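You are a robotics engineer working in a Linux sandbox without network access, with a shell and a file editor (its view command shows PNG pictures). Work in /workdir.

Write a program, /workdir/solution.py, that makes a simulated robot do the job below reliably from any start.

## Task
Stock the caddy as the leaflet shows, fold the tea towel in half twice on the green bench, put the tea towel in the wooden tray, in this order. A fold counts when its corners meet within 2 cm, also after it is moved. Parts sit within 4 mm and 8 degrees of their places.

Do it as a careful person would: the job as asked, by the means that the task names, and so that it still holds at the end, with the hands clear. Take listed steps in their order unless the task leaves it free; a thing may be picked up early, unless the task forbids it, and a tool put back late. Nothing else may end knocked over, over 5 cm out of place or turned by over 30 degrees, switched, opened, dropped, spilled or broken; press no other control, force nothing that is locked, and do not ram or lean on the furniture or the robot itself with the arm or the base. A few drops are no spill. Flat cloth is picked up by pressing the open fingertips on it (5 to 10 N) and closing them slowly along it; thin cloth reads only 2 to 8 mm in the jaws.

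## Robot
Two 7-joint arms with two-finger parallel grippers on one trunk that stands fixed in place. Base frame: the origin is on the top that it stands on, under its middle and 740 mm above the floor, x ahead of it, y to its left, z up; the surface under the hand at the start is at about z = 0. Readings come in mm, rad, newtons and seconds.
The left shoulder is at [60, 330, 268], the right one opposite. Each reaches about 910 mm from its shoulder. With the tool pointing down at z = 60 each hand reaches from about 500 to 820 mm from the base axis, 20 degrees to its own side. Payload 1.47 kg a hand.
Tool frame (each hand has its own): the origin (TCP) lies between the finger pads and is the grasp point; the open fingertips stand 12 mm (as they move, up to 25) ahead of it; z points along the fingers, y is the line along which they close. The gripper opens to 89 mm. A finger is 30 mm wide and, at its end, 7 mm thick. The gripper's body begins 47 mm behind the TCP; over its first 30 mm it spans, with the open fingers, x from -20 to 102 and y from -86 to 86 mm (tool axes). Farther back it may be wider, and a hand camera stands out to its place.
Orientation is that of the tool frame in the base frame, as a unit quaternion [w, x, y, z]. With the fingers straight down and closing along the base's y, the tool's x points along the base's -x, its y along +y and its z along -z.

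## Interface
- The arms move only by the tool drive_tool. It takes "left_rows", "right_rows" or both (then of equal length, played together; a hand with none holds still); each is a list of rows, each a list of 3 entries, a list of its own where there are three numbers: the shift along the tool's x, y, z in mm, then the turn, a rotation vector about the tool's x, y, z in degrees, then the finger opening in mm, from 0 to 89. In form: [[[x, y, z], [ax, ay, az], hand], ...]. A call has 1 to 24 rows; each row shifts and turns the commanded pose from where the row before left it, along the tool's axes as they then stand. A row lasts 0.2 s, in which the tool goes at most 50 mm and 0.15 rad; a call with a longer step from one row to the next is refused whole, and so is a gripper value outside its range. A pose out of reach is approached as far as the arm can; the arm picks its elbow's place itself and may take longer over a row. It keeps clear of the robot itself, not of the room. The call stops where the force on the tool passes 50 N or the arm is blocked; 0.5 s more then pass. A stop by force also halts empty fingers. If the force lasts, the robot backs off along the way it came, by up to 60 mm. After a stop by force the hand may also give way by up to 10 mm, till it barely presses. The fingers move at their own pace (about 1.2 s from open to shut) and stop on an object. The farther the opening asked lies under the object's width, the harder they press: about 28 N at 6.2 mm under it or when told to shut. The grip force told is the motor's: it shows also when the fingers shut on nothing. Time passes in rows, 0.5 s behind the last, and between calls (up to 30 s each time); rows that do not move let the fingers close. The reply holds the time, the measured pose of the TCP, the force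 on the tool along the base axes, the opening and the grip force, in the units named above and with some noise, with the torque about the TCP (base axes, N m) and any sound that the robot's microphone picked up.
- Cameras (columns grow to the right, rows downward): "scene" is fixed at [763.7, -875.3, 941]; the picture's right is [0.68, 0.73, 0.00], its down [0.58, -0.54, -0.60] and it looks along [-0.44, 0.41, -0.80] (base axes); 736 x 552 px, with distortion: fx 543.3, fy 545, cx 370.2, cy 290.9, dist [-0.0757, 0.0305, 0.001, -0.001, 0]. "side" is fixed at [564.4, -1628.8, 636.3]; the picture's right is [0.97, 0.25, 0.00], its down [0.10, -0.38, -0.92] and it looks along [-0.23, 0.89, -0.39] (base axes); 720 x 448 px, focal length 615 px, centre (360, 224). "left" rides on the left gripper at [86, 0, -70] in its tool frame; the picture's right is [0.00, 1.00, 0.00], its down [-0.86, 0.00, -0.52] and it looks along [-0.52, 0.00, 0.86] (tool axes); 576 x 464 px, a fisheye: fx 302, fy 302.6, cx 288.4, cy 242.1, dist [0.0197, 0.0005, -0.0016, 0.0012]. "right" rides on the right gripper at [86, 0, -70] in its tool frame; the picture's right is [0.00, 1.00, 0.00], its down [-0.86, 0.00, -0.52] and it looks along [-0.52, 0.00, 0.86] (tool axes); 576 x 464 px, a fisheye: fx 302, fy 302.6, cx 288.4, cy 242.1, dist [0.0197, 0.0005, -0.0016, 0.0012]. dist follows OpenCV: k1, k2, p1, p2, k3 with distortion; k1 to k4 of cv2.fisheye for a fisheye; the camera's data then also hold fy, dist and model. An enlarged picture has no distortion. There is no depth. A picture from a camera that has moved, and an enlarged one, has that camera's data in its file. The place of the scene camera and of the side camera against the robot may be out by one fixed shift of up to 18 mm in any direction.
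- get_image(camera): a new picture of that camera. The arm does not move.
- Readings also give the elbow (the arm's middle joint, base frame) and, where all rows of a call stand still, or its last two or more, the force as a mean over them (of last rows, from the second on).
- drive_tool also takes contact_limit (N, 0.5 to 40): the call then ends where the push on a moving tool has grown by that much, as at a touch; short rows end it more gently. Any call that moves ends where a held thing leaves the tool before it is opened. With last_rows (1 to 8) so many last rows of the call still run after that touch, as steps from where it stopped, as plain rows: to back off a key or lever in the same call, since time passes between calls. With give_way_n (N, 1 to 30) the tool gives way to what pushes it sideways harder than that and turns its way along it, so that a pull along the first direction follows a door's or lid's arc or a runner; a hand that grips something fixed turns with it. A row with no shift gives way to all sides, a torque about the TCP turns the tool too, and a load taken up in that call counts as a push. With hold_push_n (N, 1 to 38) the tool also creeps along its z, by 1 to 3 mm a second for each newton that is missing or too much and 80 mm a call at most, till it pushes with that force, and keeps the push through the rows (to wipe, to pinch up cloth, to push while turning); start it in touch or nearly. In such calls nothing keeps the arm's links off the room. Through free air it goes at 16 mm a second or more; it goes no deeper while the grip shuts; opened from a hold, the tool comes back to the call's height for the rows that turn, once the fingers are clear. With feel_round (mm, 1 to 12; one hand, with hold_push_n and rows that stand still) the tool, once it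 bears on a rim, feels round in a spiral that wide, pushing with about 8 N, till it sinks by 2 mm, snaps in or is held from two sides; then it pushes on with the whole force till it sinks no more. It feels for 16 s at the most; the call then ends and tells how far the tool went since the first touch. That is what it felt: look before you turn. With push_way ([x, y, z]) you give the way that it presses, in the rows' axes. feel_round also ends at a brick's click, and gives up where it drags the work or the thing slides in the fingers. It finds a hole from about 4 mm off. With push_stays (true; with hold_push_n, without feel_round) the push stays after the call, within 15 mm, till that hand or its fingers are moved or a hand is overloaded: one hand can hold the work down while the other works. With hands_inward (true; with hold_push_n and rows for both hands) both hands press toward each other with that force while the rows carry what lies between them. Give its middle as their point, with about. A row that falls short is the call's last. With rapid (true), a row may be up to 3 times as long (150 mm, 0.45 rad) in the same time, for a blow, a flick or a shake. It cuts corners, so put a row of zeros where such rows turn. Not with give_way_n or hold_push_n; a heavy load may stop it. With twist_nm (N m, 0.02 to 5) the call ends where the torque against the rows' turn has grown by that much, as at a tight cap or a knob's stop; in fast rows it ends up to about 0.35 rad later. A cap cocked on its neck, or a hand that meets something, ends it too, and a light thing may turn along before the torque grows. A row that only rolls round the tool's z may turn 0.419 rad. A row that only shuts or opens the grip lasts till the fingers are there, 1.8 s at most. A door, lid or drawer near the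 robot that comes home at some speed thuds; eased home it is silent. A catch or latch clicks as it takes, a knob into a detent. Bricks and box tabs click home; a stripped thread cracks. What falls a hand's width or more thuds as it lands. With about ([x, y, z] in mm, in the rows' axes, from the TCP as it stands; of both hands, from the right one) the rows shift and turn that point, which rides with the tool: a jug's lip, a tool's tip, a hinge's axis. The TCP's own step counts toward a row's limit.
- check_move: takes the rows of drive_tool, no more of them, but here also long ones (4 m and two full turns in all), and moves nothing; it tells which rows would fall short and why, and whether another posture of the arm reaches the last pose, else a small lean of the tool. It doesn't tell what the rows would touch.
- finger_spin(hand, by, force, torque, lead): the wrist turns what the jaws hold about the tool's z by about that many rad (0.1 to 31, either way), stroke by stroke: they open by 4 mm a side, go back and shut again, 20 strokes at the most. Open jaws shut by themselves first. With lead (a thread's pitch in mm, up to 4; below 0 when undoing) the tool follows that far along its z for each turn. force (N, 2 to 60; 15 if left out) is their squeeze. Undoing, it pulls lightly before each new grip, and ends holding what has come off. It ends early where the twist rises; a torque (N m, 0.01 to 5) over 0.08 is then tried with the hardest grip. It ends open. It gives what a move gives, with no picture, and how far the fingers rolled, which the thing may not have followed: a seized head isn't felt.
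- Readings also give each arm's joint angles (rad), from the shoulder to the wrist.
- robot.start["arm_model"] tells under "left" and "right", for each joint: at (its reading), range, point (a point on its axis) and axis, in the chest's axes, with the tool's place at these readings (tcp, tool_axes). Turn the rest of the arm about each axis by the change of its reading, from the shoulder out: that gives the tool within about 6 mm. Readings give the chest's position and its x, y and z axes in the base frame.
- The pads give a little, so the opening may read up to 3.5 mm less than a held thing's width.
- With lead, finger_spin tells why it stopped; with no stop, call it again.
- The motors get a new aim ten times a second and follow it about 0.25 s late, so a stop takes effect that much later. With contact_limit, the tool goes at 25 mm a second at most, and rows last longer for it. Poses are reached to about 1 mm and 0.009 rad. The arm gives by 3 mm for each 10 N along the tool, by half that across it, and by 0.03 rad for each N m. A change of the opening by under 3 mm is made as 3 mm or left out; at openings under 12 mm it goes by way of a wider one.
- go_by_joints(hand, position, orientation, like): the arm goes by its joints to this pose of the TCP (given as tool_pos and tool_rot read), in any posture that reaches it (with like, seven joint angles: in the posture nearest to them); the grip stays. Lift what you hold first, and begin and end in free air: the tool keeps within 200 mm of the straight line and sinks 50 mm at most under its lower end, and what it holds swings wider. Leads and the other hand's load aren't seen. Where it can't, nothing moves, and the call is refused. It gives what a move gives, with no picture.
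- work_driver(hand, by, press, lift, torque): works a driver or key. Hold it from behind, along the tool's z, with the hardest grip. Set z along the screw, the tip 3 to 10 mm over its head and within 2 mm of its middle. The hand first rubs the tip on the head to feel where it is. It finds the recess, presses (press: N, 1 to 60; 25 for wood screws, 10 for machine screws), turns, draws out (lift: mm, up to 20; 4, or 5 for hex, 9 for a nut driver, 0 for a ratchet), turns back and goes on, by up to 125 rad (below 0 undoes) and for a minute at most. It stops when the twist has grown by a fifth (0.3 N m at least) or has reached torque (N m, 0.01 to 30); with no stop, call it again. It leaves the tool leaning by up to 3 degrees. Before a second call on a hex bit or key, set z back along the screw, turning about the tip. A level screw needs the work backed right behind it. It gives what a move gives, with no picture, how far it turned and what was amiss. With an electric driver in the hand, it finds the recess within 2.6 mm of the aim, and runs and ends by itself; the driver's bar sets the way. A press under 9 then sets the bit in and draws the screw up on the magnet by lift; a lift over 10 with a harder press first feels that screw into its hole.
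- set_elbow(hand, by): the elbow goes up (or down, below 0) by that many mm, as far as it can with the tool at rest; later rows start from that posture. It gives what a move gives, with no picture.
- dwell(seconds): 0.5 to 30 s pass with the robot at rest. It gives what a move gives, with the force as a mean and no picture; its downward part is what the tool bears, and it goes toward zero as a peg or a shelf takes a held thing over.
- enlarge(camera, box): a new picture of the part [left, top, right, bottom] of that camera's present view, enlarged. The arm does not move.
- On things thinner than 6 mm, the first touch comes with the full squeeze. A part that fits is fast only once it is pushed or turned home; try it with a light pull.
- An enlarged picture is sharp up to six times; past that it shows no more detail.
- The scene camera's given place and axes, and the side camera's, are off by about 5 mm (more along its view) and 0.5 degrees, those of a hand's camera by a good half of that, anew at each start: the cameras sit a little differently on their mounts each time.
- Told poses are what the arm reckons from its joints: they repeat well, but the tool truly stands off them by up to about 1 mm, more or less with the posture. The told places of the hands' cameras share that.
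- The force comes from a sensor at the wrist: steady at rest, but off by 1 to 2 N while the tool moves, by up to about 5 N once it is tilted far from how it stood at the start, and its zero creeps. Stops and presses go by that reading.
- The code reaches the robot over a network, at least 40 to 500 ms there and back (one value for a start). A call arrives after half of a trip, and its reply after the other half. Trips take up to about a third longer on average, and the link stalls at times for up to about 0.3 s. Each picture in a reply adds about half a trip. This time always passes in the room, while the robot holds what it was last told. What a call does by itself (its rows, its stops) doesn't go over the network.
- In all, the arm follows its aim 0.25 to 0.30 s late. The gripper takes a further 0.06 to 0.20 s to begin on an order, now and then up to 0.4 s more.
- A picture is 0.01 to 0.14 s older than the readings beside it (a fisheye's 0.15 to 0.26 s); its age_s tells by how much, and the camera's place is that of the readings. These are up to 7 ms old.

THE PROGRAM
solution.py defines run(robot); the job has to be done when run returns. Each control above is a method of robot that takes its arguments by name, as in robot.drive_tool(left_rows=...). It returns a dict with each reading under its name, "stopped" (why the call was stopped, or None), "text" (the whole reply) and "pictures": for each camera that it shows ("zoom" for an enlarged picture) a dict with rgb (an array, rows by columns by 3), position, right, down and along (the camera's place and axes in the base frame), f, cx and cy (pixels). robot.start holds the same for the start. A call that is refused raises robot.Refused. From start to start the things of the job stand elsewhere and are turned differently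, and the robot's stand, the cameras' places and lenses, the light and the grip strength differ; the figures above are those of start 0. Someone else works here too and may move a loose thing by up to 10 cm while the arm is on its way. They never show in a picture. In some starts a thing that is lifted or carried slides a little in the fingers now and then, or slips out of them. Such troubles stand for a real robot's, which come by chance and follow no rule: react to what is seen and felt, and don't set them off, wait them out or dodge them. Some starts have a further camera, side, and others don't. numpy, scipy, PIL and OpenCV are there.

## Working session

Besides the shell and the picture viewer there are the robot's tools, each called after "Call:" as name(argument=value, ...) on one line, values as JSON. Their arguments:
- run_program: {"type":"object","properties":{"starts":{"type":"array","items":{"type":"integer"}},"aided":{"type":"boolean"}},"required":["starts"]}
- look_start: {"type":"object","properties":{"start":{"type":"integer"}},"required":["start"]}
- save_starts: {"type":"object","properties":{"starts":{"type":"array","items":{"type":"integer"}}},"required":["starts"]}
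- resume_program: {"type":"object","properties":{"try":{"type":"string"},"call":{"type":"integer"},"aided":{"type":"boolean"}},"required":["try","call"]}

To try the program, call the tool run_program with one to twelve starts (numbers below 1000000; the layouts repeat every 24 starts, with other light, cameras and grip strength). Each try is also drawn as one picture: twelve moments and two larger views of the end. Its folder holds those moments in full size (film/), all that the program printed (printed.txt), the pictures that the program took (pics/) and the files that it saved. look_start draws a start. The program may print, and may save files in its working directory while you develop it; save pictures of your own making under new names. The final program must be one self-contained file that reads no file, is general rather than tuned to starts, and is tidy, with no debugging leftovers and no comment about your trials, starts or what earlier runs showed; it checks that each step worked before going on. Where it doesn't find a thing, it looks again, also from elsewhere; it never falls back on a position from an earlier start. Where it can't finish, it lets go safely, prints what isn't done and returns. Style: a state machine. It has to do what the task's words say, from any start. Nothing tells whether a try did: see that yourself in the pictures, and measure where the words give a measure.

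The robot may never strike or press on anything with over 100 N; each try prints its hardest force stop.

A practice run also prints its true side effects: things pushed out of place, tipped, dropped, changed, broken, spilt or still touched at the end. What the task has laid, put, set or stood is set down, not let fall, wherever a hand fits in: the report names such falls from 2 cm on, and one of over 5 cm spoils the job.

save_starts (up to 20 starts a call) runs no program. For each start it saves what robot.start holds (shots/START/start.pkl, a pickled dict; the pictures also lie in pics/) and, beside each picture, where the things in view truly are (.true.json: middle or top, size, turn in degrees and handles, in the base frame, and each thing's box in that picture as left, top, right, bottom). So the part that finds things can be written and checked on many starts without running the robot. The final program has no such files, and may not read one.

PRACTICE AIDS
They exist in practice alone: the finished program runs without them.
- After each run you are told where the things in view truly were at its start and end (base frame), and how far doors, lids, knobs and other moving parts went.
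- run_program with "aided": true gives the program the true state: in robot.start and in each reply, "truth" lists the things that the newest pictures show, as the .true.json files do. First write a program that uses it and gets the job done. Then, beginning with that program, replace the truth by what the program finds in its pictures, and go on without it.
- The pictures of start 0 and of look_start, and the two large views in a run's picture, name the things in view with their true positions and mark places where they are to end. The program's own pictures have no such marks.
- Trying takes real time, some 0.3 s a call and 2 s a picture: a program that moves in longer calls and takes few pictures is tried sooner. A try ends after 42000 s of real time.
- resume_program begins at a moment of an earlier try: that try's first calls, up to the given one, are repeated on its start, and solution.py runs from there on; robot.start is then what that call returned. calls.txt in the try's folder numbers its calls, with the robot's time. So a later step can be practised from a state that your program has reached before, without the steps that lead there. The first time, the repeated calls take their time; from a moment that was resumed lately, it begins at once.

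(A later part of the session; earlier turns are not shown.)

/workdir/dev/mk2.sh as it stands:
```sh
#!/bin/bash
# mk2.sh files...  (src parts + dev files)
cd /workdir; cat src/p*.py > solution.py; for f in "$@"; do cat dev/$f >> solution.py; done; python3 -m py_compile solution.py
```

```bash
cd /workdir; cat src/p8_fold.py src/p9_run.py; cat dev/log.py
```

```text
# ---------------------------------------------------------------------------- folding the towel

ELBOW_UP_JOINTS = (-0.9, 0.0, 0.1, 1.7, -0.1, 1.5, -0.8)
PINCH_JOINTS = (0.5, -0.55, -0.8, 2.6, -0.46, 1.0, -1.5)        # the elbow is clear of the wall
TOWEL_LOOKOUTS = [Pose(vec(x, y, 330), hanging(0)) for x, y in ((400, -280), (440, -170), (400, -420), (420, 0))]
LEFT_ON_WATCH = Pose(vec(560, 10, 130), hanging(0, 12, 0))      # sees the bench's edge from in front
PINCH_OPENING = 50.0
OVERHANG = 26.0             # of an end over the bench's edge, so that a finger gets under it
BITE = 20.0                 # how much of such an end the fingers take
STRIP_INSET = 70.0          # how far from the open side they take it
PACKET_INSET = 64.0
SCOOP_LEAN = 42.0
# The outer fingertip's way, in x and z from the bench's edge: down along its own length, to pass
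# under a drooping end, and up on a curve that swings the end out instead of crumpling it.
SCOOPING = ((38, -12), (9, -44), (9, -37), (14, -20), (14, -10), (6, 12))
# The fingertips' way as they trail the strip: x and z as shares of its free length, and the lean.
TRAILING = ((0, 0.8, 0), (-0.29, 0.75, 0), (-0.5, 0.585, 5), (-0.65, 0.42, 12), (-0.74, 0.28, 20))
LOOSE_JUTS = (16.0, 27.0)   # how far its loose end may be left to jut out; a longer one droops
CLOTH_GAPS = (0.9, 18.0)    # what the shut jaws read with cloth in them

# The two hands swing the hanging towel through a quarter turn along this bow, on which both arms
# reach: x, y and angle of the line between their fingertips, and each wrist's lean.
BOW = ((430, -275, -16, 0, 0), (470, -230, -34, 4, 0), (480, -185, -52, 10, 8), (455, -150, -70, 16, 18),
       (395, -170, -86, 22, 26))
# Then they lay it down on a curve that keeps it taut, so that no edge is tucked under: how far
# they have yet to go and how high they are, as shares of the towel's half, and each wrist's lean.
LAYING = ((1.06, 1.03, 22, 28), (0.9, 0.88, 22, 28), (0.72, 0.8, 22, 27), (0.55, 0.71, 21, 25), (0.35, 0.56, 20, 22),
          (0.2, 0.41, 18, 20), (0.09, 0.25, 17, 18), (0, 0.085, 16, 16))


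def pair(station, span, opening):
    """Both tools' poses at a station: (x, y, angle, left lean, right lean, z) of their fingertips."""
    x, y, angle, *leans, z = station
    return {hand: fingertips_at(vec(x, y, z) + sign * span / 2 * heading(angle + 90),
                                hanging(angle + 90, lean, angle + 180), opening)
            for hand, sign, lean in zip(HANDS, (1, -1), leans)}


def scoop(frame, x, z, lean, opening=0.0):
    """The tool pose, closing along a frame's x, that has the outer fingertip at this x and z."""
    axes = frame.R @ hanging(-90, lean, 0)
    return fingertips_at(frame.outer(vec(x, 0, z)) + opening / 2 * axes[:, 1], axes, opening)


class Folding(Stage):
    """The first fold is draped from both hands so that one end of the strip juts over the bench's
    edge, where one hand can take both layers between its fingers. That hand turns the strip end
    for end and folds it outward. Then all four corners jut out, and the towel is carried by them."""

    def __init__(self, stocking):
        super().__init__(stocking.arms, stocking.eyes, stocking.kinematics)
        self.fixtures = stocking.obstacles()
        self.edge = self.tray = self.towel = self.open_size = self.station = None
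        self.line = None        # a frame on the bench's edge; the hand works along its x
        self.folds = 0
        self.jut = 0.0          # how far the end that is held was seen to jut out, from in front
        self.excess = 0.0       # how much further the loose end does

    def obstacles(self):
        return self.fixtures

    @property
    def span(self):
        """How far apart the two hands pinch."""
        return 0.745 * self.open_size[0]

    def count_folds(self, towel):
        """How often a towel of this outline is folded, corner on corner; None if it is none such."""
        for folds, shares in enumerate(((1, 1), (1, 0.5), (0.5, 0.5))):
            excess = towel.size - self.open_size * shares
            if -25 < excess.min() and excess.max() < 25:
                return folds
        return None

    def is_in_tray(self, towel):
        return (np.abs(self.tray.inner(towel.points)[:, :2]) < vec(*TRAY_SIZE) / 2 + 3).all()

    def look_at_towel(self, hand=HAND):
        towel = find_towel([self.eyes.look(hand)], self.edge, 2)
        if towel is None:
            raise Trouble("the towel is no longer to be seen")
        return towel

    def jut_seen_by(self, hand):
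        """How far the towel's end reaches over the edge; seen from in front, its droop counts too."""
        return self.look_at_towel(hand).farthest(self.line, 1, -0.5)[0]

    def line_beside(self, towel, inset):
        """A frame on the bench's edge, this far in from where the towel's open side crosses it."""
        points = self.edge.inner(towel.points)
        side = points[(-20 < points[:, 0]) & (points[:, 0] < -5), 1]
        if not len(side):
            raise Trouble("the towel does not reach the bench's edge")
        return self.edge.moved((side.min() + inset) * self.edge.R[:, 1])

    def check_hold(self, *hands):
        for hand in hands:
            if not CLOTH_GAPS[0] < self.arms.gap(hand) < CLOTH_GAPS[1]:
                raise Trouble(f"the towel is not in the {hand} hand's fingers")

    def move_both(self, stations, step, opening=0.0):
        ways = {hand: [] for hand in HANDS}
        for start, end in zip([self.station, *stations], stations):
            first, last = pair(start, self.span, opening), pair(end, self.span, opening)
            count = max(rows_needed(first[hand], last[hand], step, 0.08) for hand in HANDS)
            for station in np.linspace(start, end, count + 1)[1:]:
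                for hand, pose in pair(station, self.span, opening).items():
                    ways[hand].append(pose)
        self.station = stations[-1]
        self.arms.follow(ways)

    def sweep(self, points, step):
        """Takes the shut fingertips along the line, through points of (x, z, lean)."""
        self.arms.move(HAND, *[scoop(self.line, *point) for point in points], step=step)
        self.check_hold(HAND)

    def go_over_end(self, inset):
        self.line = self.line_beside(self.towel, inset)
        if not self.travel(scoop(self.line, OVERHANG + 16, 110, 10, 88), 88):
            raise Trouble("there is no way to the towel's end")

    def grip_end(self):
        """Gets one finger under the end that juts over the bench's edge, and shuts the fingers."""
        self.arms.move(HAND, scoop(self.line, OVERHANG + 16, 50, SCOOP_LEAN, 88), step=30)
        jut, aside, _ = self.look_at_towel().farthest(self.line, 1, -0.5)
        if not (14 < jut < 45 and -80 < aside < -10):
            raise Trouble("the towel's end does not jut over the bench's edge as it has to")
        first, *way = [scoop(self.line, x, z, SCOOP_LEAN, 88) for x, z in SCOOPING]
        self.arms.move(HAND, first, step=25)
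        self.arms.move(HAND, *way, step=5, contact_limit=10)
        openings = np.r_[np.linspace(88, 0, 14)[1:], 0, 0, 0]
        self.arms.follow({HAND: [scoop(self.line, *SCOOPING[-1], SCOOP_LEAN, gap) for gap in openings]}, openings)
        self.check_hold(HAND)

    def draw_in(self):
        """Draws the trailing strip in, ever more gently; tells how far its loose end then juts out."""
        start, drawn = self.arms.pose(HAND), 0.0
        while (jut := self.jut_seen_by("left")) >= LOOSE_JUTS[1] and drawn < 40:
            drawn += np.clip((jut - LOOSE_JUTS[1]) / 3, 2, 8)
            self.arms.move(HAND, start.moved(-drawn * self.line.R[:, 0]), step=2)
        return jut

    def slip_off(self, opening):
        """Opens the fingers a little and draws them off the cloth along their length."""
        here = self.arms.pose(HAND)
        self.arms.follow({HAND: [here] * 3}, np.linspace(0, opening, 4)[1:])
        self.arms.move(HAND, here.backed(42).moved(6 * self.line.R[:, 0]), step=10)
        self.arms.move(HAND, scoop(self.line, self.line.inner(here.p)[0] + 15, 130, 5))

    # ---- states

    def begin(self):
        if self.travel(HOME):
            self.arms.take_posture(HAND, ELBOW_UP_JOINTS)
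        return self.look_over

    def look_over(self):
        """Sees how far the towel has come, and goes on from there."""
        lookouts, problem = TOWEL_LOOKOUTS[min(self.folds, 1):], "there is no way to a lookout"
        for views in self.look_round(lookouts):
            self.edge = find_front_edge(views) or self.edge
            self.tray = self.edge and find_tray(views, self.edge) or self.tray
            self.towel = self.tray and find_towel(views, self.edge, 2 + 2 * self.folds)
            if not self.towel or len(self.towel.points) * CELL ** 2 < 0.8 * self.towel.size.prod():
                problem = "the towel is not seen to lie flat" if self.tray else "the tray is not to be seen"
                continue
            if self.open_size is None:
                self.open_size = 2 * (self.towel.corners * CORNERS).mean(0)
            if self.count_folds(self.towel) is None:
                problem = "the towel's corners do not meet"
                continue
            self.folds = self.count_folds(self.towel)
            return (self.pinch, self.take_strip, None if self.is_in_tray(self.towel) else self.lift_out)[self.folds]
        raise Trouble(problem)

    def pinch(self):
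        """Pinches the open towel up with both hands, on the line of the first fold."""
        towel = self.towel
        right, left = towel.middle_at(-self.span / 2), towel.middle_at(self.span / 2)
        angle = angle_of(left - right) - 90

        def station(z):
            return vec(*(left + right)[:2] / 2, angle, 0, 0, z)

        self.station = station(140) + (75, 0, 0, 0, 0, 0)
        high = pair(self.station, self.span, PINCH_OPENING)
        if not self.travel(high[HAND], PINCH_OPENING):
            raise Trouble("there is no way to the towel")
        self.arms.take_posture(HAND, PINCH_JOINTS, 0.1)
        self.arms.move("left", high["left"].moved(vec(50, 60, 50)), high["left"], opening=PINCH_OPENING)
        seen = self.look_at_towel()
        if max(length(seen.farthest(towel.pose, -1, y) - towel.farthest(towel.pose, -1, y)) for y in (-1, 1)) > 15:
            raise Trouble("the towel is no longer where it was seen")
        self.move_both([station(40), station(10)], 30, PINCH_OPENING)
        self.move_both([station(1)], 5, PINCH_OPENING)
        openings = np.r_[[PINCH_OPENING] * 2, np.linspace(PINCH_OPENING, 0, 9), 0, 0, 0, 0]
        self.arms.play({hand: [self.arms.pose(hand).backed(fingertip(gap) - fingertip(PINCH_OPENING))
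                               for gap in openings] for hand in HANDS}, openings, hold_push_n=8)
        self.arms.follow({hand: [self.arms.pose(hand).raised(height) for height in (7, 14)] for hand in HANDS})
        self.check_hold(*HANDS)
        self.station = station(14)
        return self.drape

    def drape(self):
        """Lifts the towel till its halves hang together, and lays them down beside the tray."""
        half = self.open_size[1] / 2
        y = min(self.tray.outer(at_height(CORNERS * TRAY_SIZE / 2, 0))[:, 1].min() - 36, -120)
        x = self.edge.outer(vec(OVERHANG - 2 - self.open_size[0] / 2, y - half / 2, 0))[0]
        turn = angle_of(self.edge.R[:, 0]) - 90
        lift = [self.station + (8, 0, 0, 0, 0, 41), vec(*(self.station[:3] + BOW[0][:3]) / 2, 0, 0, half - 28)]
        laying = [vec(x, y - way * half, turn, *leans, height * half) for way, height, *leans in LAYING]
        self.move_both(lift + [vec(*point, half + 4) for point in BOW] + laying[:1], 22)
        self.check_hold(*HANDS)
        self.move_both(laying[1:], 12)
        openings = (8, 16, 24)
        self.arms.follow({hand: [pair(self.station, self.span, gap)[hand] for gap in openings] for hand in HANDS},
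                         openings)
        self.move_both([self.station + (0, 18, 0, 0, 0, 58), self.station + (60, 10, 0, -8, -8, 98)], 35, 24)
        self.arms.move("left", LEFT_AT_REST)
        self.folds = 1
        return self.look_over

    def take_strip(self):
        self.go_over_end(STRIP_INSET)
        self.arms.move("left", LEFT_ON_WATCH)
        self.jut = self.jut_seen_by("left")
        self.grip_end()
        self.sweep([(38, 35, 30)], 16)
        return self.turn_strip

    def turn_strip(self):
        """Lifts the strip off the bench, and trails it back over the edge with its other end out."""
        free = self.open_size[0] - BITE
        for _ in range(3):
            self.sweep([(45, 0.45 * free, 12), (40, free - 10, 0)], 22)
            self.sweep([(x * free, z * free, lean) for x, z, lean in TRAILING], 16)
            jut = self.draw_in()
            if LOOSE_JUTS[0] < jut < LOOSE_JUTS[1]:
                self.excess = jut - self.jut
                return self.fold_over
        raise Trouble("the strip's loose end does not come to jut out as it has to")

    def fold_over(self):
        """Lays the corners that are held on the other two."""
        self.arms.move("left", LEFT_AT_REST)
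        self.sweep([(OVERHANG - x * self.open_size[0], z * self.open_size[0], lean) for x, z, lean in (
            (0.64, 0.37, 14), (0.49, 0.415, 10), (0.33, 0.355, 10))], 18)
        line, self.line = self.line, self.line_beside(self.look_at_towel(), STRIP_INSET)
        if length(self.line.p - line.p) > 40:
            raise Trouble("the towel's other end is not where it should be")
        end = SCOOPING[-1][0] + self.excess
        self.sweep([(end - 48, 75, 20), (end - 10, 32, 28), (end, 15, 30)], 12)
        self.slip_off(16)
        self.folds = 2
        return self.look_over

    def lift_out(self):
        """Takes the folded towel by its open end, and lifts it till it hangs."""
        self.go_over_end(PACKET_INSET)
        self.grip_end()
        packet = self.open_size[0] / 2
        self.sweep([(-3, 55, 30), (-50, 0.7 * packet, 15), (-100, packet + 3, 5), (-130, packet + 23, 0)], 20)
        return self.lay_in_tray

    def lay_in_tray(self):
        packet = self.open_size[0] / 2
        self.line = self.tray.moved((PACKET_INSET - self.towel.size[1] / 2) * self.tray.R[:, 1])
        self.sweep([(-20, packet + 23, 8), (-88, packet + 18, 12)], 20)
        tray = find_tray([self.eyes.look()], self.edge)
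        if tray is None:
            raise Trouble("the tray is no longer to be seen")
        if length(tray.p - self.tray.p) > 10:
            self.tray = tray
            return self.lay_in_tray
        self.sweep([(-92, packet - 15, 12), (-30, 0.7 * packet, 16), (33, 0.38 * packet, 20), (66, 20, 22)], 12)
        self.slip_off(18)
        return self.look_over

    def recover(self):
        """Lowers what is still held onto the bench, lets go of it and gets the hands clear."""
        for hand in HANDS:
            if self.arms.gap(hand) < CLOTH_GAPS[1]:
                here = self.arms.pose(hand)
                if here.p[2] > 70:
                    inside = here.moved(min(0.0, -20 - self.edge.inner(here.p)[0]) * self.edge.R[:, 0])
                    self.arms.move(hand, inside, step=20)
                    self.arms.feel(hand, inside.raised(50 - here.p[2]), 5, 6)
                self.arms.grip(hand, 30)
        for hand in HANDS:
            here = self.arms.pose(hand)
            if here.p[2] < 110:
                clear = Pose(at_height(here.backed(35).p[None, :2], 150)[0], hanging(split_axes(here.R)[1]))
                self.arms.play({hand: stepped([here, here.backed(35), clear], 20)})
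        self.arms.move("left", LEFT_AT_REST)
        here = self.arms.pose(HAND)
        self.arms.move(HAND, here.moved(vec(max(0.0, 450 - here.p[0]), 0, max(0.0, 200 - here.p[2]))))
        return self.begin
# ------------------------------------------------------------------------------------- the job

def work_through(state, recover, robot, patience):
    """Runs a state machine to its end; tells whether it got there before its patience ran out."""
    for _ in range(40 * patience):
        try:
            state = state()
        except (Trouble, robot.Refused) as trouble:
            print(f"{state.__name__}: {trouble}")
            patience -= 1
            if patience < -1:
                break
            state = recover
        else:
            if state is None:
                return True
            if patience < 0:
                break
    return False


def run(robot):
    arms = Arms(robot)
    eyes = Eyes(robot, arms)
    stocking = Stocking(arms, eyes, Kinematics(robot.start, HAND))
    if not work_through(stocking.get_bearings, stocking.recover, robot, 12):
        print("Not done: the caddy is not stocked, and the tea towel is neither folded nor in the tray.")
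        return
    folding = Folding(stocking)
    if not work_through(folding.begin, folding.recover, robot, 6):
        print("Not done: the tea towel is not " + ("in the tray." if folding.folds == 2 else "folded twice and in the tray."))

# ---- dev logging
import pickle as _pk, builtins as _b
def log(*a):
    with open('log.txt', 'a') as f: _b.print(*a, file=f)
print = lambda *a: log('## PRINT', *a)
np.set_printoptions(suppress=True, precision=2, linewidth=200)
SHOTS = []; CTX = {}
def _rec(robot, name):
    f = getattr(robot, name)
    def g(**k):
        r = f(**k); A = CTX.get('arms')
        if name in ('get_image', 'enlarge'):
            T = r.get('truth'); T = T['things'] if isinstance(T, dict) else T
            ps = [{k: v for k, v in p.items() if k != 'rgb'} for p in r['pictures'].values()]
            if name == 'enlarge' and SHOTS and k['camera'] == 'right': SHOTS[-1]['pics'] += ps
            elif k['camera'] in HANDS:
                J = CTX.get('job'); m = CTX['eyes'].mount
                SHOTS.append(dict(tag=CTX.get('state'), cam=k['camera'], truth=T, reading={k: v for k, v in A.reading.items() if k not in ('truth', 'pictures')}, pics=ps, mount=(m.p, m.R), job=_pk.dumps(plain({k: v for k, v in vars(J).items() if k not in ('arms', 'eyes', 'kinematics', 'way', 'fixtures')}))))
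            _pk.dump(SHOTS, open('shots.pkl', 'wb')); log('   pic', len(SHOTS)-1, name, k['camera'])
            towel(r)
        else:
            hs = [h for h in HANDS if h+'_rows' in k or k.get('hand') == h]
            log('  ', name[:5], r['clock'], *['%s n%d %s F%s g%s(%s) q%s' % (h[0], len(k.get(h+'_rows', [])), r[h+'_tool_pos'], r[h+'_wrist_force'], r[h+'_finger_gap'], r[h+'_finger_force'], np.round(r[h+'_joint angles'], 1).tolist()) for h in hs], (r['stopped'] or '')[:90], 'HEARD' if 'heard' in r['text'] else '')
            towel(r)
        return r
    return g
def towel(r):
    T = r.get('truth'); T = T['things'] if isinstance(T, dict) else T
    for t in T or []:
        if t['name'] == 'tea towel' and type(CTX.get('job')).__name__ == 'Folding' and t['own_corners'] != CTX.get('corners'):
            CTX['corners'] = t['own_corners']; c = np.array(t['own_corners']); d = np.linalg.norm(c[:, None]-c[None], axis=2)
            log('     TOWEL', CTX['state'], c.round().astype(int).tolist(), 'd01 %.0f d23 %.0f max %.0f' % (d[0, 1], d[2, 3], d.max()), 'top', t['top_z'], t['centre'])
def plain(x):
    if isinstance(x, Pose): return ('Pose', x.p, x.R)
    if isinstance(x, Part): return ('Part', x.kind.name, x.foot, x.axis)
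    if isinstance(x, Cloth): return None
    if isinstance(x, Hole): return ('Hole', HOLES.index(x))
    if isinstance(x, Kind): return ('Kind', x.name)
    if isinstance(x, dict): return {plain(k): plain(v) for k, v in x.items()}
    if isinstance(x, list): return [plain(v) for v in x]
    return x if isinstance(x, (int, float, str, np.ndarray, type(None), tuple)) else None
class Spy:
    def __init__(s, robot):
        s.start, s.Refused = robot.start, robot.Refused
        for n in ('drive_tool', 'go_by_joints', 'get_image', 'enlarge', 'dwell', 'set_elbow'): setattr(s, n, _rec(robot, n))
def _state(cls, n):
    f = getattr(cls, n)
    def g(self):
        CTX.update(state=n, job=self, arms=self.arms, eyes=self.eyes); log('>>', n, self.arms.reading['clock'], getattr(getattr(getattr(self, 'part', None), 'kind', None), 'name', '') if n in ('approach', 'insert', 'set_aside') else '')
        return f(self)
    g.__name__ = n; setattr(cls, n, g)
for _c in [globals()[n] for n in ('Stocking', 'Folding') if n in globals()]:
    _names = list(vars(_c)); _first = _names.index('get_bearings' if _c.__name__ == 'Stocking' else 'begin')
    for _n in _names[_first:]:
        if not _n.startswith('_'): _state(_c, _n)
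def _tell(n, show):
    f = globals()[n]
    def g(*a):
        r = f(*a); log('     ', n, *show(r, a)); return r
    globals()[n] = g
_tell('fit_load', lambda r, a: (r[0].foot, r[0].axis, 'd', r[0].foot-a[2].foot, '%.1fdeg fit %.2f' % (angle_between(r[0].axis, a[2].axis), r[1])))
_tell('fit_caddy', lambda r, a: (r[0].p, 'd', r[0].p-a[1].p, 'fit %.2f' % r[1]))
_tell('fit_close_up', lambda r, a: (r[0].middle, 'd', r[0].middle-a[2].middle, 'fit %.2f' % r[1]))
_tell('find_part', lambda r, a: (r[0].kind.name, r[0].middle, '%.0fdeg fit %.2f' % (r[0].lean, r[1])))
_tell('calibrate', lambda r, a: (r[1].p, np.degrees(turn_of(r[1].R)), r[2]))
_pz = lambda p: p and (p.p, round(angle_of(p.R[:, 0]), 1))
_tell('find_front_edge', lambda r, a: (_pz(r),))
_tell('find_tray', lambda r, a: (_pz(r),))
_tell('find_towel', lambda r, a: r and (_pz(r.pose), r.size.round(), [r.farthest(ORIGIN, *d)[:2].astype(int).tolist() for d in ((1, -.5), (-1, -1))]) or (None,))
if 'Folding' in globals():
    _jut = Folding.jut_seen_by
    def _jut2(self, h):
        r = _jut(self, h); log('      JUT %.1f' % r); return r
    Folding.jut_seen_by = _jut2
_run = run
def run(robot):
    _run(Spy(robot)); log('## END')
```

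```bash
cd /workdir; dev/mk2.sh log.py
```

```text
(no output)
```

Call:
run_program(starts=[100,101,102,103,104,105,106,107,108,109,110,111], aided=true)

```text
start 100: the program ran to its end; ended at 406 s after 224 calls; force stops 0; side effects: none; picture: runs/028_start100/film.png
truly, at the start (base frame, mm): paint caddy middle [155.0, -664.0, 23.0], turned 78.0 degrees; rinsing beaker middle [307.0, -774.0, 35.0], turned 100.0 degrees; purple paint bottle middle [331.0, -856.0, 50.0], turned -142.0 degrees; orange paint bottle middle [398.0, -725.0, 50.0], turned -159.0 degrees; black paint bottle middle [317.0, -693.0, 50.0], turned 168.0 degrees; stubby brush middle [431.0, -611.0, 22.0], turned 112.0 degrees; stubby brush middle [416.0, -572.0, 22.0], turned 112.0 degrees; stubby brush middle [401.0, -533.0, 22.0], turned 112.0 degrees; tea towel middle [300.0, -306.0, 1.0], its own corners [[449.0, -121.0, 1.0], [166.0, -119.0, 1.0], [157.0, -482.0, 1.0], [441.0, -484.0, 1.0]], 100% lying open; green bench top [170.0, -280.0, 0.0], turned 90.0 degrees; towel tray top [320.0, 10.0, 5.0], turned 90.0 degrees; leaflet middle [-37.0, -630.0, 133.0], turned 90.0 degrees; wooden tray middle [320.0, 10.0, 15.0], turned 90.0 degrees
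truly, at the end (base frame, mm): paint caddy middle [155.0, -664.0, 23.0], turned 78.0 degrees; rinsing beaker middle [155.0, -751.0, 55.0], turned 25.0 degrees; purple paint bottle middle [168.0, -688.0, 70.0], turned -143.0 degrees; orange paint bottle middle [180.0, -632.0, 70.0], turned -170.0 degrees; black paint bottle middle [191.0, -577.0, 70.0], turned 154.0 degrees; stubby brush middle [140.0, -566.0, 83.0], turned 113.0 degrees; stubby brush middle [129.0, -621.0, 83.0], turned 82.0 degrees; stubby brush middle [117.0, -677.0, 83.0], turned 55.0 degrees; tea towel middle [321.0, 8.0, 10.0], its own corners [[410.0, -60.0, 11.0], [405.0, -55.0, 9.0], [411.0, -52.0, 8.0], [406.0, -61.0, 6.0]], 26% lying open; green bench top [170.0, -280.0, 0.0], turned 90.0 degrees; towel tray top [320.0, 10.0, 5.0], turned 90.0 degrees; wooden tray middle [320.0, 10.0, 15.0], turned 90.0 degrees

start 101: the program ran to its end; ended at 413 s after 226 calls; force stops 0; side effects: none; picture: runs/028_start101/film.png
truly, at the start (base frame, mm): paint caddy middle [169.0, -615.0, 23.0], turned 91.0 degrees; rinsing beaker middle [196.0, -850.0, 35.0], turned 82.0 degrees; purple paint bottle middle [465.0, -760.0, 50.0], turned -170.0 degrees; orange paint bottle middle [393.0, -692.0, 50.0], turned 168.0 degrees; black paint bottle middle [335.0, -712.0, 50.0], turned 172.0 degrees; stubby brush middle [430.0, -621.0, 22.0], turned 82.0 degrees; stubby brush middle [436.0, -580.0, 22.0], turned 82.0 degrees; stubby brush middle [442.0, -538.0, 22.0], turned 82.0 degrees; tea towel middle [300.0, -306.0, 1.0], its own corners [[449.0, -121.0, 1.0], [166.0, -119.0, 1.0], [157.0, -482.0, 1.0], [440.0, -485.0, 1.0]], 100% lying open; green bench top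 [170.0, -280.0, 0.0], turned 90.0 degrees; towel tray top [320.0, 10.0, 5.0], turned 90.0 degrees; leaflet middle [-44.0, -644.0, 133.0], turned 95.0 degrees; wooden tray middle [320.0, 10.0, 15.0], turned 90.0 degrees
truly, at the end (base frame, mm): paint caddy middle [169.0, -615.0, 23.0], turned 91.0 degrees; rinsing beaker middle [188.0, -700.0, 55.0], turned 82.0 degrees; purple paint bottle middle [187.0, -635.0, 70.0], turned -170.0 degrees; orange paint bottle middle [186.0, -579.0, 70.0], turned 169.0 degrees; black paint bottle middle [186.0, -523.0, 70.0], turned -8.0 degrees; stubby brush middle [135.0, -635.0, 83.0], turned 72.0 degrees; stubby brush middle [134.0, -579.0, 83.0], turned 97.0 degrees; stubby brush middle [134.0, -523.0, 83.0], turned 65.0 degrees; tea towel middle [320.0, 8.0, 9.0], its own corners [[408.0, -63.0, 11.0], [403.0, -58.0, 9.0], [409.0, -53.0, 8.0], [405.0, -62.0, 6.0]], 27% lying open; green bench top [170.0, -280.0, 0.0], turned 90.0 degrees; towel tray top [320.0, 10.0, 5.0], turned 90.0 degrees; wooden tray middle [320.0, 10.0, 15.0], turned 90.0 degrees

start 102: the program ran to its end; ended at 438 s after 228 calls; force stops 0; side effects: none; picture: runs/028_start102/film.png
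truly, at the start (base frame, mm): paint caddy middle [144.0, -642.0, 23.0], turned 84.0 degrees; rinsing beaker middle [298.0, -745.0, 35.0], turned 74.0 degrees; purple paint bottle middle [330.0, -871.0, 50.0], turned -179.0 degrees; orange paint bottle middle [452.0, -731.0, 50.0], turned -169.0 degrees; black paint bottle middle [381.0, -713.0, 50.0], turned -158.0 degrees; stubby brush middle [391.0, -611.0, 22.0], turned 57.0 degrees; stubby brush middle [414.0, -576.0, 22.0], turned 57.0 degrees; stubby brush middle [437.0, -541.0, 22.0], turned 57.0 degrees; tea towel middle [300.0, -306.0, 1.0], its own corners [[449.0, -121.0, 1.0], [166.0, -119.0, 1.0], [157.0, -482.0, 1.0], [441.0, -484.0, 1.0]], 100% lying open; green bench top [170.0, -280.0, 0.0], turned 90.0 degrees; towel tray top [320.0, 10.0, 5.0], turned 90.0 degrees; leaflet middle [-59.0, -673.0, 133.0], turned 89.0 degrees; wooden tray middle [320.0, 10.0, 15.0], turned 90.0 degrees
truly, at the end (base frame, mm): paint caddy middle [144.0, -642.0, 23.0], turned 84.0 degrees; rinsing beaker middle [153.0, -728.0, 55.0], turned 74.0 degrees; purple paint bottle middle [160.0, -663.0, 70.0], turned -179.0 degrees; orange paint bottle middle [165.0, -608.0, 70.0], turned -170.0 degrees; black paint bottle middle [172.0, -552.0, 70.0], turned -158.0 degrees; stubby brush middle [114.0, -602.0, 83.0], turned 54.0 degrees; stubby brush middle [108.0, -658.0, 83.0], turned 83.0 degrees; stubby brush middle [120.0, -547.0, 83.0], turned 109.0 degrees; tea towel middle [320.0, 8.0, 9.0], its own corners [[411.0, -60.0, 10.0], [409.0, -53.0, 9.0], [408.0, -54.0, 7.0], [406.0, -61.0, 6.0]], 27% lying open; green bench top [170.0, -280.0, 0.0], turned 90.0 degrees; towel tray top [320.0, 10.0, 5.0], turned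 90.0 degrees; wooden tray middle [320.0, 10.0, 15.0], turned 90.0 degrees

start 103: the program ran to its end; ended at 468 s after 227 calls; force stops 0; side effects: none; picture: runs/028_start103/film.png
truly, at the start (base frame, mm): paint caddy middle [219.0, -618.0, 23.0], turned 92.0 degrees; rinsing beaker middle [310.0, -783.0, 35.0], turned 95.0 degrees; purple paint bottle middle [396.0, -845.0, 50.0], turned 180.0 degrees; orange paint bottle middle [417.0, -736.0, 50.0], turned 161.0 degrees; black paint bottle middle [352.0, -685.0, 50.0], turned 157.0 degrees; stubby brush middle [406.0, -604.0, 22.0], turned 65.0 degrees; stubby brush middle [424.0, -566.0, 22.0], turned 65.0 degrees; stubby brush middle [442.0, -528.0, 22.0], turned 65.0 degrees; tea towel middle [300.0, -306.0, 1.0], its own corners [[449.0, -121.0, 1.0], [166.0, -119.0, 1.0], [157.0, -482.0, 1.0], [441.0, -484.0, 1.0]], 100% lying open; green bench top [170.0, -280.0, 0.0], turned 90.0 degrees; towel tray top [320.0, 10.0, 5.0], turned 90.0 degrees; wooden tray middle [320.0, 10.0, 15.0], turned 90.0 degrees; leaflet middle [-28.0, -660.0, 133.0], turned 89.0 degrees
truly, at the end (base frame, mm): paint caddy middle [219.0, -618.0, 23.0], turned 92.0 degrees; rinsing beaker middle [240.0, -702.0, 55.0], turned 95.0 degrees; purple paint bottle middle [238.0, -638.0, 70.0], turned -179.0 degrees; orange paint bottle middle [236.0, -582.0, 70.0], turned 162.0 degrees; black paint bottle middle [235.0, -526.0, 70.0], turned 157.0 degrees; stubby brush middle [185.0, -639.0, 83.0], turned 70.0 degrees; stubby brush middle [184.0, -583.0, 83.0], turned 41.0 degrees; stubby brush middle [182.0, -527.0, 83.0], turned 99.0 degrees; tea towel middle [327.0, 6.0, 9.0], its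 own corners [[420.0, -62.0, 11.0], [416.0, -58.0, 9.0], [415.0, -54.0, 8.0], [411.0, -62.0, 6.0]], 27% lying open; green bench top [170.0, -280.0, 0.0], turned 90.0 degrees; towel tray top [320.0, 10.0, 5.0], turned 90.0 degrees; wooden tray middle [320.0, 10.0, 15.0], turned 90.0 degrees

start 104: the program ran to its end; ended at 424 s after 227 calls; force stops 0; side effects: none; picture: runs/028_start104/film.png
truly, at the start (base frame, mm): paint caddy middle [135.0, -666.0, 23.0], turned 89.0 degrees; rinsing beaker middle [273.0, -841.0, 35.0], turned 100.0 degrees; purple paint bottle middle [371.0, -847.0, 50.0], turned -162.0 degrees; orange paint bottle middle [477.0, -713.0, 50.0], turned -169.0 degrees; black paint bottle middle [267.0, -733.0, 50.0], turned -160.0 degrees; stubby brush middle [357.0, -630.0, 22.0], turned 94.0 degrees; stubby brush middle [354.0, -589.0, 22.0], turned 94.0 degrees; stubby brush middle [352.0, -547.0, 22.0], turned 94.0 degrees; tea towel middle [300.0, -306.0, 1.0], its own corners [[449.0, -121.0, 1.0], [166.0, -119.0, 1.0], [157.0, -482.0, 1.0], [440.0, -485.0, 1.0]], 100% lying open; green bench top [170.0, -280.0, 0.0], turned 90.0 degrees; towel tray top [320.0, 10.0, 5.0], turned 90.0 degrees; wooden tray middle [320.0, 10.0, 15.0], turned 90.0 degrees; leaflet middle [-57.0, -667.0, 133.0], turned 88.0 degrees
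truly, at the end (base frame, mm): paint caddy middle [135.0, -666.0, 23.0], turned 89.0 degrees; rinsing beaker middle [152.0, -751.0, 55.0], turned 100.0 degrees; purple paint bottle middle [153.0, -686.0, 70.0], turned -161.0 degrees; orange paint bottle middle [154.0, -630.0, 70.0], turned -168.0 degrees; black paint bottle middle [155.0, -574.0, 70.0], turned -116.0 degrees; stubby brush middle [101.0, -686.0, 83.0], turned 91.0 degrees; stubby brush middle [102.0, -630.0, 83.0], turned 84.0 degrees; stubby brush middle [103.0, -574.0, 83.0], turned 64.0 degrees; tea towel middle [324.0, 9.0, 9.0], its own corners [[415.0, -61.0, 11.0], [412.0, -54.0, 9.0], [412.0, -50.0, 8.0], [408.0, -59.0, 6.0]], 27% lying open; green bench top [170.0, -280.0, 0.0], turned 90.0 degrees; towel tray top [320.0, 10.0, 5.0], turned 90.0 degrees; wooden tray middle [320.0, 10.0, 15.0], turned 90.0 degrees

start 105: the program ran to its end; ended at 425 s after 229 calls; force stops 0; side effects: none; picture: runs/028_start105/film.png
truly, at the start (base frame, mm): paint caddy middle [178.0, -684.0, 23.0], turned 83.0 degrees; rinsing beaker middle [354.0, -740.0, 35.0], turned 63.0 degrees; purple paint bottle middle [305.0, -844.0, 50.0], turned -164.0 degrees; orange paint bottle middle [434.0, -734.0, 50.0], turned 160.0 degrees; black paint bottle middle [291.0, -612.0, 50.0], turned -154.0 degrees; stubby brush middle [407.0, -618.0, 22.0], turned 68.0 degrees; stubby brush middle [422.0, -579.0, 22.0], turned 68.0 degrees; stubby brush middle [438.0, -540.0, 22.0], turned 68.0 degrees; tea towel middle [300.0, -306.0, 1.0], its own corners [[449.0, -121.0, 1.0], [166.0, -119.0, 1.0], [157.0, -482.0, 1.0], [441.0, -484.0, 1.0]], 100% lying open; green bench top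 [170.0, -280.0, 0.0], turned 90.0 degrees; towel tray top [320.0, 10.0, 5.0], turned 90.0 degrees; leaflet middle [-30.0, -638.0, 133.0], turned 84.0 degrees; wooden tray middle [320.0, 10.0, 15.0], turned 90.0 degrees
truly, at the end (base frame, mm): paint caddy middle [178.0, -684.0, 23.0], turned 83.0 degrees; rinsing beaker middle [185.0, -770.0, 55.0], turned 92.0 degrees; purple paint bottle middle [193.0, -705.0, 70.0], turned -164.0 degrees; orange paint bottle middle [201.0, -651.0, 70.0], turned -35.0 degrees; black paint bottle middle [208.0, -595.0, 70.0], turned -169.0 degrees; stubby brush middle [141.0, -699.0, 83.0], turned 51.0 degrees; stubby brush middle [149.0, -643.0, 83.0], turned 79.0 degrees; stubby brush middle [157.0, -588.0, 83.0], turned 65.0 degrees; tea towel middle [317.0, 12.0, 16.0], its own corners [[404.0, -61.0, 11.0], [400.0, -54.0, 9.0], [422.0, -53.0, 6.0], [254.0, 1.0, 10.0]], 25% lying open; green bench top [170.0, -280.0, 0.0], turned 90.0 degrees; towel tray top [320.0, 10.0, 5.0], turned 90.0 degrees; wooden tray middle [320.0, 10.0, 15.0], turned 90.0 degrees

start 106: the program ran to its end; ended at 524 s after 235 calls; force stops 0; side effects: none; picture: runs/028_start106/film.png
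truly, at the start (base frame, mm): paint caddy middle [178.0, -628.0, 23.0], turned 94.0 degrees; rinsing beaker middle [213.0, -796.0, 35.0], turned 102.0 degrees; purple paint bottle middle [417.0, -809.0, 50.0], turned 150.0 degrees; orange paint bottle middle [431.0, -737.0, 50.0], turned 170.0 degrees; black paint bottle middle [348.0, -700.0, 50.0], turned 149.0 degrees; stubby brush middle [424.0, -620.0, 22.0], turned 76.0 degrees; stubby brush middle [434.0, -579.0, 22.0], turned 76.0 degrees; stubby brush middle [444.0, -539.0, 22.0], turned 76.0 degrees; tea towel middle [300.0, -306.0, 1.0], its own corners [[449.0, -121.0, 1.0], [166.0, -119.0, 1.0], [157.0, -482.0, 1.0], [440.0, -485.0, 1.0]], 100% lying open; green bench top [170.0, -280.0, 0.0], turned 90.0 degrees; towel tray top [320.0, 10.0, 5.0], turned 90.0 degrees; leaflet middle [-37.0, -640.0, 133.0], turned 82.0 degrees; wooden tray middle [320.0, 10.0, 15.0], turned 90.0 degrees
truly, at the end (base frame, mm): paint caddy middle [178.0, -627.0, 23.0], turned 94.0 degrees; rinsing beaker middle [203.0, -710.0, 55.0], turned 161.0 degrees; purple paint bottle middle [198.0, -645.0, 70.0], turned 150.0 degrees; orange paint bottle middle [194.0, -590.0, 70.0], turned 171.0 degrees; black paint bottle middle [189.0, -534.0, 70.0], turned 153.0 degrees; stubby brush middle [142.0, -594.0, 83.0], turned 82.0 degrees; stubby brush middle [146.0, -650.0, 83.0], turned 105.0 degrees; stubby brush middle [138.0, -539.0, 83.0], turned 123.0 degrees; tea towel middle [317.0, 8.0, 10.0], its own corners [[406.0, -61.0, 11.0], [401.0, -56.0, 9.0], [409.0, -49.0, 8.0], [405.0, -60.0, 6.0]], 27% lying open; green bench top [170.0, -280.0, 0.0], turned 90.0 degrees; towel tray top [320.0, 10.0, 5.0], turned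 90.0 degrees; wooden tray middle [320.0, 10.0, 15.0], turned 90.0 degrees

start 107: the program ran to its end; ended at 496 s after 252 calls; force stops 0; side effects: none; picture: runs/028_start107/film.png
truly, at the start (base frame, mm): paint caddy middle [218.0, -646.0, 23.0], turned 94.0 degrees; rinsing beaker middle [217.0, -836.0, 35.0], turned 80.0 degrees; purple paint bottle middle [400.0, -755.0, 50.0], turned -169.0 degrees; orange paint bottle middle [473.0, -705.0, 50.0], turned -171.0 degrees; black paint bottle middle [339.0, -705.0, 50.0], turned -173.0 degrees; stubby brush middle [406.0, -637.0, 22.0], turned 102.0 degrees; stubby brush middle [398.0, -596.0, 22.0], turned 102.0 degrees; stubby brush middle [389.0, -555.0, 22.0], turned 102.0 degrees; tea towel middle [300.0, -306.0, 1.0], its own corners [[449.0, -121.0, 1.0], [166.0, -119.0, 1.0], [157.0, -482.0, 1.0], [440.0, -485.0, 1.0]], 100% lying open; green bench top [170.0, -280.0, 0.0], turned 90.0 degrees; towel tray top [320.0, 10.0, 5.0], turned 90.0 degrees; leaflet middle [2.0, -726.0, 133.0], turned 80.0 degrees; wooden tray middle [320.0, 10.0, 15.0], turned 90.0 degrees
truly, at the end (base frame, mm): paint caddy middle [218.0, -646.0, 23.0], turned 94.0 degrees; rinsing beaker middle [242.0, -731.0, 55.0], turned 79.0 degrees; purple paint bottle middle [238.0, -665.0, 70.0], turned -170.0 degrees; orange paint bottle middle [234.0, -610.0, 70.0], turned -117.0 degrees; black paint bottle middle [230.0, -554.0, 70.0], turned 8.0 degrees; stubby brush middle [184.0, -669.0, 83.0], turned -26.0 degrees; stubby brush middle [182.0, -612.0, 83.0], turned 88.0 degrees; stubby brush middle [177.0, -557.0, 83.0], turned 95.0 degrees; tea towel middle [318.0, 7.0, 10.0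], its own corners [[408.0, -62.0, 11.0], [403.0, -55.0, 9.0], [407.0, -55.0, 7.0], [403.0, -62.0, 6.0]], 27% lying open; green bench top [170.0, -280.0, 0.0], turned 90.0 degrees; towel tray top [320.0, 10.0, 5.0], turned 90.0 degrees; wooden tray middle [320.0, 10.0, 15.0], turned 90.0 degrees

start 108: the program ran to its end; ended at 428 s after 230 calls; force stops 0; side effects: none; picture: runs/028_start108/film.png
truly, at the start (base frame, mm): paint caddy middle [203.0, -634.0, 23.0], turned 96.0 degrees; rinsing beaker middle [382.0, -751.0, 35.0], turned 69.0 degrees; purple paint bottle middle [334.0, -856.0, 50.0], turned -148.0 degrees; orange paint bottle middle [454.0, -737.0, 50.0], turned -162.0 degrees; black paint bottle middle [311.0, -682.0, 50.0], turned -144.0 degrees; stubby brush middle [451.0, -624.0, 22.0], turned 123.0 degrees; stubby brush middle [428.0, -589.0, 22.0], turned 123.0 degrees; stubby brush middle [405.0, -553.0, 22.0], turned 123.0 degrees; tea towel middle [300.0, -306.0, 1.0], its own corners [[449.0, -121.0, 1.0], [166.0, -119.0, 1.0], [157.0, -482.0, 1.0], [440.0, -485.0, 1.0]], 100% lying open; green bench top [170.0, -280.0, 0.0], turned 90.0 degrees; towel tray top [320.0, 10.0, 5.0], turned 90.0 degrees; leaflet middle [-49.0, -621.0, 133.0], turned 87.0 degrees; wooden tray middle [320.0, 10.0, 15.0], turned 90.0 degrees
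truly, at the end (base frame, mm): paint caddy middle [203.0, -634.0, 23.0], turned 96.0 degrees; rinsing beaker middle [230.0, -717.0, 55.0], turned 70.0 degrees; purple paint bottle middle [223.0, -652.0, 70.0], turned -148.0 degrees; orange paint bottle middle [218.0, -597.0, 70.0], turned -162.0 degrees; black paint bottle middle [211.0, -542.0, 70.0], turned -145.0 degrees; stubby brush middle [171.0, -658.0, 83.0], turned 109.0 degrees; stubby brush middle [166.0, -602.0, 83.0], turned 84.0 degrees; stubby brush middle [160.0, -546.0, 83.0], turned 125.0 degrees; tea towel middle [325.0, 7.0, 9.0], its own corners [[414.0, -60.0, 11.0], [414.0, -51.0, 9.0], [412.0, -59.0, 8.0], [410.0, -64.0, 6.0]], 27% lying open; green bench top [170.0, -280.0, 0.0], turned 90.0 degrees; towel tray top [320.0, 10.0, 5.0], turned 90.0 degrees; wooden tray middle [320.0, 10.0, 15.0], turned 90.0 degrees

start 109: the program ran to its end; ended at 407 s after 228 calls; force stops 0; side effects: none; picture: runs/028_start109/film.png
truly, at the start (base frame, mm): paint caddy middle [225.0, -684.0, 23.0], turned 94.0 degrees; rinsing beaker middle [335.0, -772.0, 35.0], turned 97.0 degrees; purple paint bottle middle [461.0, -800.0, 50.0], turned 158.0 degrees; orange paint bottle middle [388.0, -683.0, 50.0], turned 170.0 degrees; black paint bottle middle [334.0, -698.0, 50.0], turned -171.0 degrees; stubby brush middle [422.0, -604.0, 22.0], turned 95.0 degrees; stubby brush middle [418.0, -562.0, 22.0], turned 95.0 degrees; stubby brush middle [414.0, -520.0, 22.0], turned 95.0 degrees; tea towel middle [300.0, -306.0, 1.0], its own corners [[449.0, -121.0, 1.0], [166.0, -119.0, 1.0], [157.0, -482.0, 1.0], [440.0, -485.0, 1.0]], 100% lying open; green bench top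 [170.0, -280.0, 0.0], turned 90.0 degrees; towel tray top [320.0, 10.0, 5.0], turned 90.0 degrees; leaflet middle [27.0, -632.0, 133.0], turned 85.0 degrees; wooden tray middle [320.0, 10.0, 15.0], turned 90.0 degrees
truly, at the end (base frame, mm): paint caddy middle [225.0, -684.0, 23.0], turned 94.0 degrees; rinsing beaker middle [250.0, -769.0, 55.0], turned 52.0 degrees; purple paint bottle middle [245.0, -704.0, 70.0], turned 157.0 degrees; orange paint bottle middle [241.0, -647.0, 70.0], turned 170.0 degrees; black paint bottle middle [237.0, -591.0, 70.0], turned -126.0 degrees; stubby brush middle [193.0, -707.0, 83.0], turned 16.0 degrees; stubby brush middle [184.0, -595.0, 83.0], turned 91.0 degrees; stubby brush middle [189.0, -650.0, 83.0], turned 109.0 degrees; tea towel middle [327.0, 3.0, 9.0], its own corners [[417.0, -65.0, 11.0], [416.0, -58.0, 9.0], [415.0, -63.0, 8.0], [412.0, -65.0, 6.0]], 28% lying open; green bench top [170.0, -280.0, 0.0], turned 90.0 degrees; towel tray top [320.0, 10.0, 5.0], turned 90.0 degrees; wooden tray middle [320.0, 10.0, 15.0], turned 90.0 degrees

start 110: the program ran to its end; ended at 499 s after 238 calls; force stops 0; side effects: none; picture: runs/028_start110/film.png
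truly, at the start (base frame, mm): paint caddy middle [169.0, -638.0, 23.0], turned 72.0 degrees; rinsing beaker middle [205.0, -842.0, 35.0], turned 52.0 degrees; purple paint bottle middle [400.0, -802.0, 50.0], turned 161.0 degrees; orange paint bottle middle [447.0, -728.0, 50.0], turned -178.0 degrees; black paint bottle middle [311.0, -707.0, 50.0], turned 155.0 degrees; stubby brush middle [382.0, -618.0, 22.0], turned 68.0 degrees; stubby brush middle [398.0, -579.0, 22.0], turned 68.0 degrees; stubby brush middle [413.0, -540.0, 22.0], turned 68.0 degrees; tea towel middle [300.0, -306.0, 1.0], its own corners [[449.0, -121.0, 1.0], [166.0, -119.0, 1.0], [157.0, -482.0, 1.0], [440.0, -485.0, 1.0]], 100% lying open; green bench top [170.0, -280.0, 0.0], turned 90.0 degrees; towel tray top [320.0, 10.0, 5.0], turned 90.0 degrees; leaflet middle [-52.0, -625.0, 133.0], turned 90.0 degrees; wooden tray middle [320.0, 10.0, 15.0], turned 90.0 degrees
truly, at the end (base frame, mm): paint caddy middle [169.0, -638.0, 23.0], turned 72.0 degrees; rinsing beaker middle [159.0, -725.0, 55.0], turned 35.0 degrees; purple paint bottle middle [179.0, -664.0, 70.0], turned 146.0 degrees; orange paint bottle middle [197.0, -610.0, 70.0], turned 167.0 degrees; black paint bottle middle [214.0, -556.0, 70.0], turned 140.0 degrees; stubby brush middle [130.0, -647.0, 83.0], turned 40.0 degrees; stubby brush middle [147.0, -594.0, 83.0], turned 70.0 degrees; stubby brush middle [165.0, -540.0, 83.0], turned 96.0 degrees; tea towel middle [326.0, 5.0, 9.0], its own corners [[418.0, -61.0, 11.0], [417.0, -53.0, 9.0], [414.0, -60.0, 7.0], [411.0, -64.0, 6.0]], 27% lying open; green bench top [170.0, -280.0, 0.0], turned 90.0 degrees; towel tray top [320.0, 10.0, 5.0], turned 90.0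 degrees; wooden tray middle [320.0, 10.0, 15.0], turned 90.0 degrees

start 111: the program ran to its end; ended at 423 s after 220 calls; force stops 0; side effects: none; picture: runs/028_start111/film.png
truly, at the start (base frame, mm): paint caddy middle [171.0, -685.0, 23.0], turned 103.0 degrees; rinsing beaker middle [465.0, -712.0, 35.0], turned 69.0 degrees; purple paint bottle middle [351.0, -866.0, 50.0], turned 149.0 degrees; orange paint bottle middle [395.0, -726.0, 50.0], turned -175.0 degrees; black paint bottle middle [326.0, -681.0, 50.0], turned 170.0 degrees; stubby brush middle [392.0, -627.0, 22.0], turned 97.0 degrees; stubby brush middle [387.0, -585.0, 22.0], turned 97.0 degrees; stubby brush middle [382.0, -544.0, 22.0], turned 97.0 degrees; tea towel middle [300.0, -306.0, 1.0], its own corners [[449.0, -121.0, 1.0], [166.0, -119.0, 1.0], [157.0, -482.0, 1.0], [440.0, -485.0, 1.0]], 100% lying open; green bench top [170.0, -280.0, 0.0], turned 90.0 degrees; towel tray top [320.0, 10.0, 5.0], turned 90.0 degrees; leaflet middle [-29.0, -668.0, 133.0], turned 89.0 degrees; wooden tray middle [320.0, 10.0, 15.0], turned 90.0 degrees
truly, at the end (base frame, mm): paint caddy middle [171.0, -685.0, 23.0], turned 103.0 degrees; rinsing beaker middle [207.0, -764.0, 55.0], turned 69.0 degrees; purple paint bottle middle [193.0, -701.0, 70.0], turned 150.0 degrees; orange paint bottle middle [180.0, -646.0, 70.0], turned -160.0 degrees; black paint bottle middle [168.0, -590.0, 70.0], turned -130.0 degrees; stubby brush middle [142.0, -712.0, 83.0], turned 44.0 degrees; stubby brush middle [130.0, -657.0, 83.0], turned 100.0 degrees; stubby brush middle [117.0, -602.0, 83.0], turned 97.0 degrees; tea towel middle [321.0, 7.0, 10.0], its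 own corners [[411.0, -63.0, 10.0], [408.0, -57.0, 9.0], [412.0, -51.0, 7.0], [406.0, -62.0, 6.0]], 27% lying open; green bench top [170.0, -280.0, 0.0], turned 90.0 degrees; towel tray top [320.0, 10.0, 5.0], turned 90.0 degrees; wooden tray middle [320.0, 10.0, 15.0], turned 90.0 degrees
```

```bash
cd /workdir; cp -r src bak/src_028; grep -h "## PRINT" runs/028_*/log.txt | cut -c1-150 | sort | uniq -c; cat dev/tw.py; python3 dev/tw.py 028 105 | cut -c1-220
```

```text
      1 ## PRINT approach: the beaker is no longer where it was seen
      1 ## PRINT carry: stopped in row 6 (right hand): the held thing left the tool; the commanded pose is now the measured one
      1 ## PRINT pick: stopped in row 4 (right hand): the held thing left the tool; the commanded pose is now the measured one
      1 ## PRINT pick: the beaker is not in the fingers
"""python3 dev/tw.py RUN k [from-state] [n]: compact towel trace"""
import sys,re,ast
run,k=sys.argv[1:3]; frm=sys.argv[3] if len(sys.argv)>3 else 'take_strip'; n=int(sys.argv[4]) if len(sys.argv)>4 else 40
on=False; hand=''; out=[]
for l in open(f'/workdir/runs/{run}_start{k}/log.txt'):
    if l.startswith('>> '+frm): on=True
    m=re.search(r' r n\d+ (\[.*?\]) F.*? g(\S+)\(',l)
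    if m: hand='h%d,%d,%d g%s'%(*ast.literal_eval(m.group(1)),m.group(2))
    if not on: continue
    if 'TOWEL' in l:
        c=ast.literal_eval(re.search(r'\[\[.*?\]\]',l).group()); out.append('%s %s | %s | %s'%(l.split()[1][:7],hand,' '.join('%d,%d,%d'%tuple(p) for p in c),re.search(r'max (\d+)',l).group(1)))
    elif 'JUT' in l or l.startswith('##'): out.append(l.strip()[:90])
print('\n'.join(out[:n]))
JUT 21.1
take_st h500,-170,50 g88.7 | 544,-240,13 538,-236,9 184,-234,1 182,-242,3 | 362
take_st h541,-171,30 g2.5 | 542,-241,17 538,-236,12 184,-234,1 182,-242,3 | 360
take_st h568,-171,55 g2.5 | 570,-242,44 567,-236,39 217,-230,1 220,-239,3 | 356
turn_st h559,-171,358 g2.5 | 552,-243,348 560,-237,345 512,-233,1 513,-238,2 | 349
turn_st h396,-170,262 g2.5 | 389,-243,252 396,-236,248 531,-227,-73 526,-235,-69 | 355
turn_st h273,-170,117 g2.5 | 265,-243,108 266,-236,104 529,-229,-42 526,-236,-42 | 304
turn_st h273,-170,117 g2.5 | 266,-243,108 267,-236,104 528,-229,-42 524,-236,-42 | 302
JUT 26.1
fold_ov h273,-170,117 g2.5 | 266,-243,108 267,-236,104 532,-229,-42 527,-236,-41 | 306
fold_ov h430,-171,153 g2.5 | 432,-243,142 432,-236,139 531,-229,-43 526,-236,-42 | 210
fold_ov h541,-161,35 g2.5 | 546,-231,22 544,-224,14 532,-230,-42 529,-236,-42 | 66
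fold_ov h540,-162,35 g15.6 | 551,-231,10 546,-226,6 532,-230,-42 527,-236,-43 | 58
fold_ov h568,-161,72 g15.6 | 548,-232,-8 543,-227,-7 532,-230,-42 525,-236,-43 | 42
lift_ou h499,-168,49 g88.3 | 540,-229,35 537,-223,29 543,-218,-7 528,-234,-43 | 79
lift_ou h541,-168,30 g4.0 | 540,-231,31 537,-225,26 550,-213,-6 528,-235,-43 | 75
lift_ou h388,-168,228 g4.0 | 386,-232,226 387,-225,221 415,-218,207 387,-163,52 | 187
lay_in_ h233,3,223 g4.0 | 232,-60,222 232,-54,216 262,-36,196 222,3,43 | 190
lay_in_ h233,3,223 g4.0 | 232,-60,222 232,-54,217 261,-39,196 233,1,41 | 191
lay_in_ h391,2,42 g4.0 | 388,-60,43 388,-54,36 411,-42,11 254,1,11 | 163
lay_in_ h391,2,42 g17.7 | 402,-60,21 398,-54,18 418,-44,6 254,1,10 | 170
lay_in_ h413,2,81 g17.7 | 404,-61,11 400,-54,9 422,-53,6 254,1,10 | 177
## END
```

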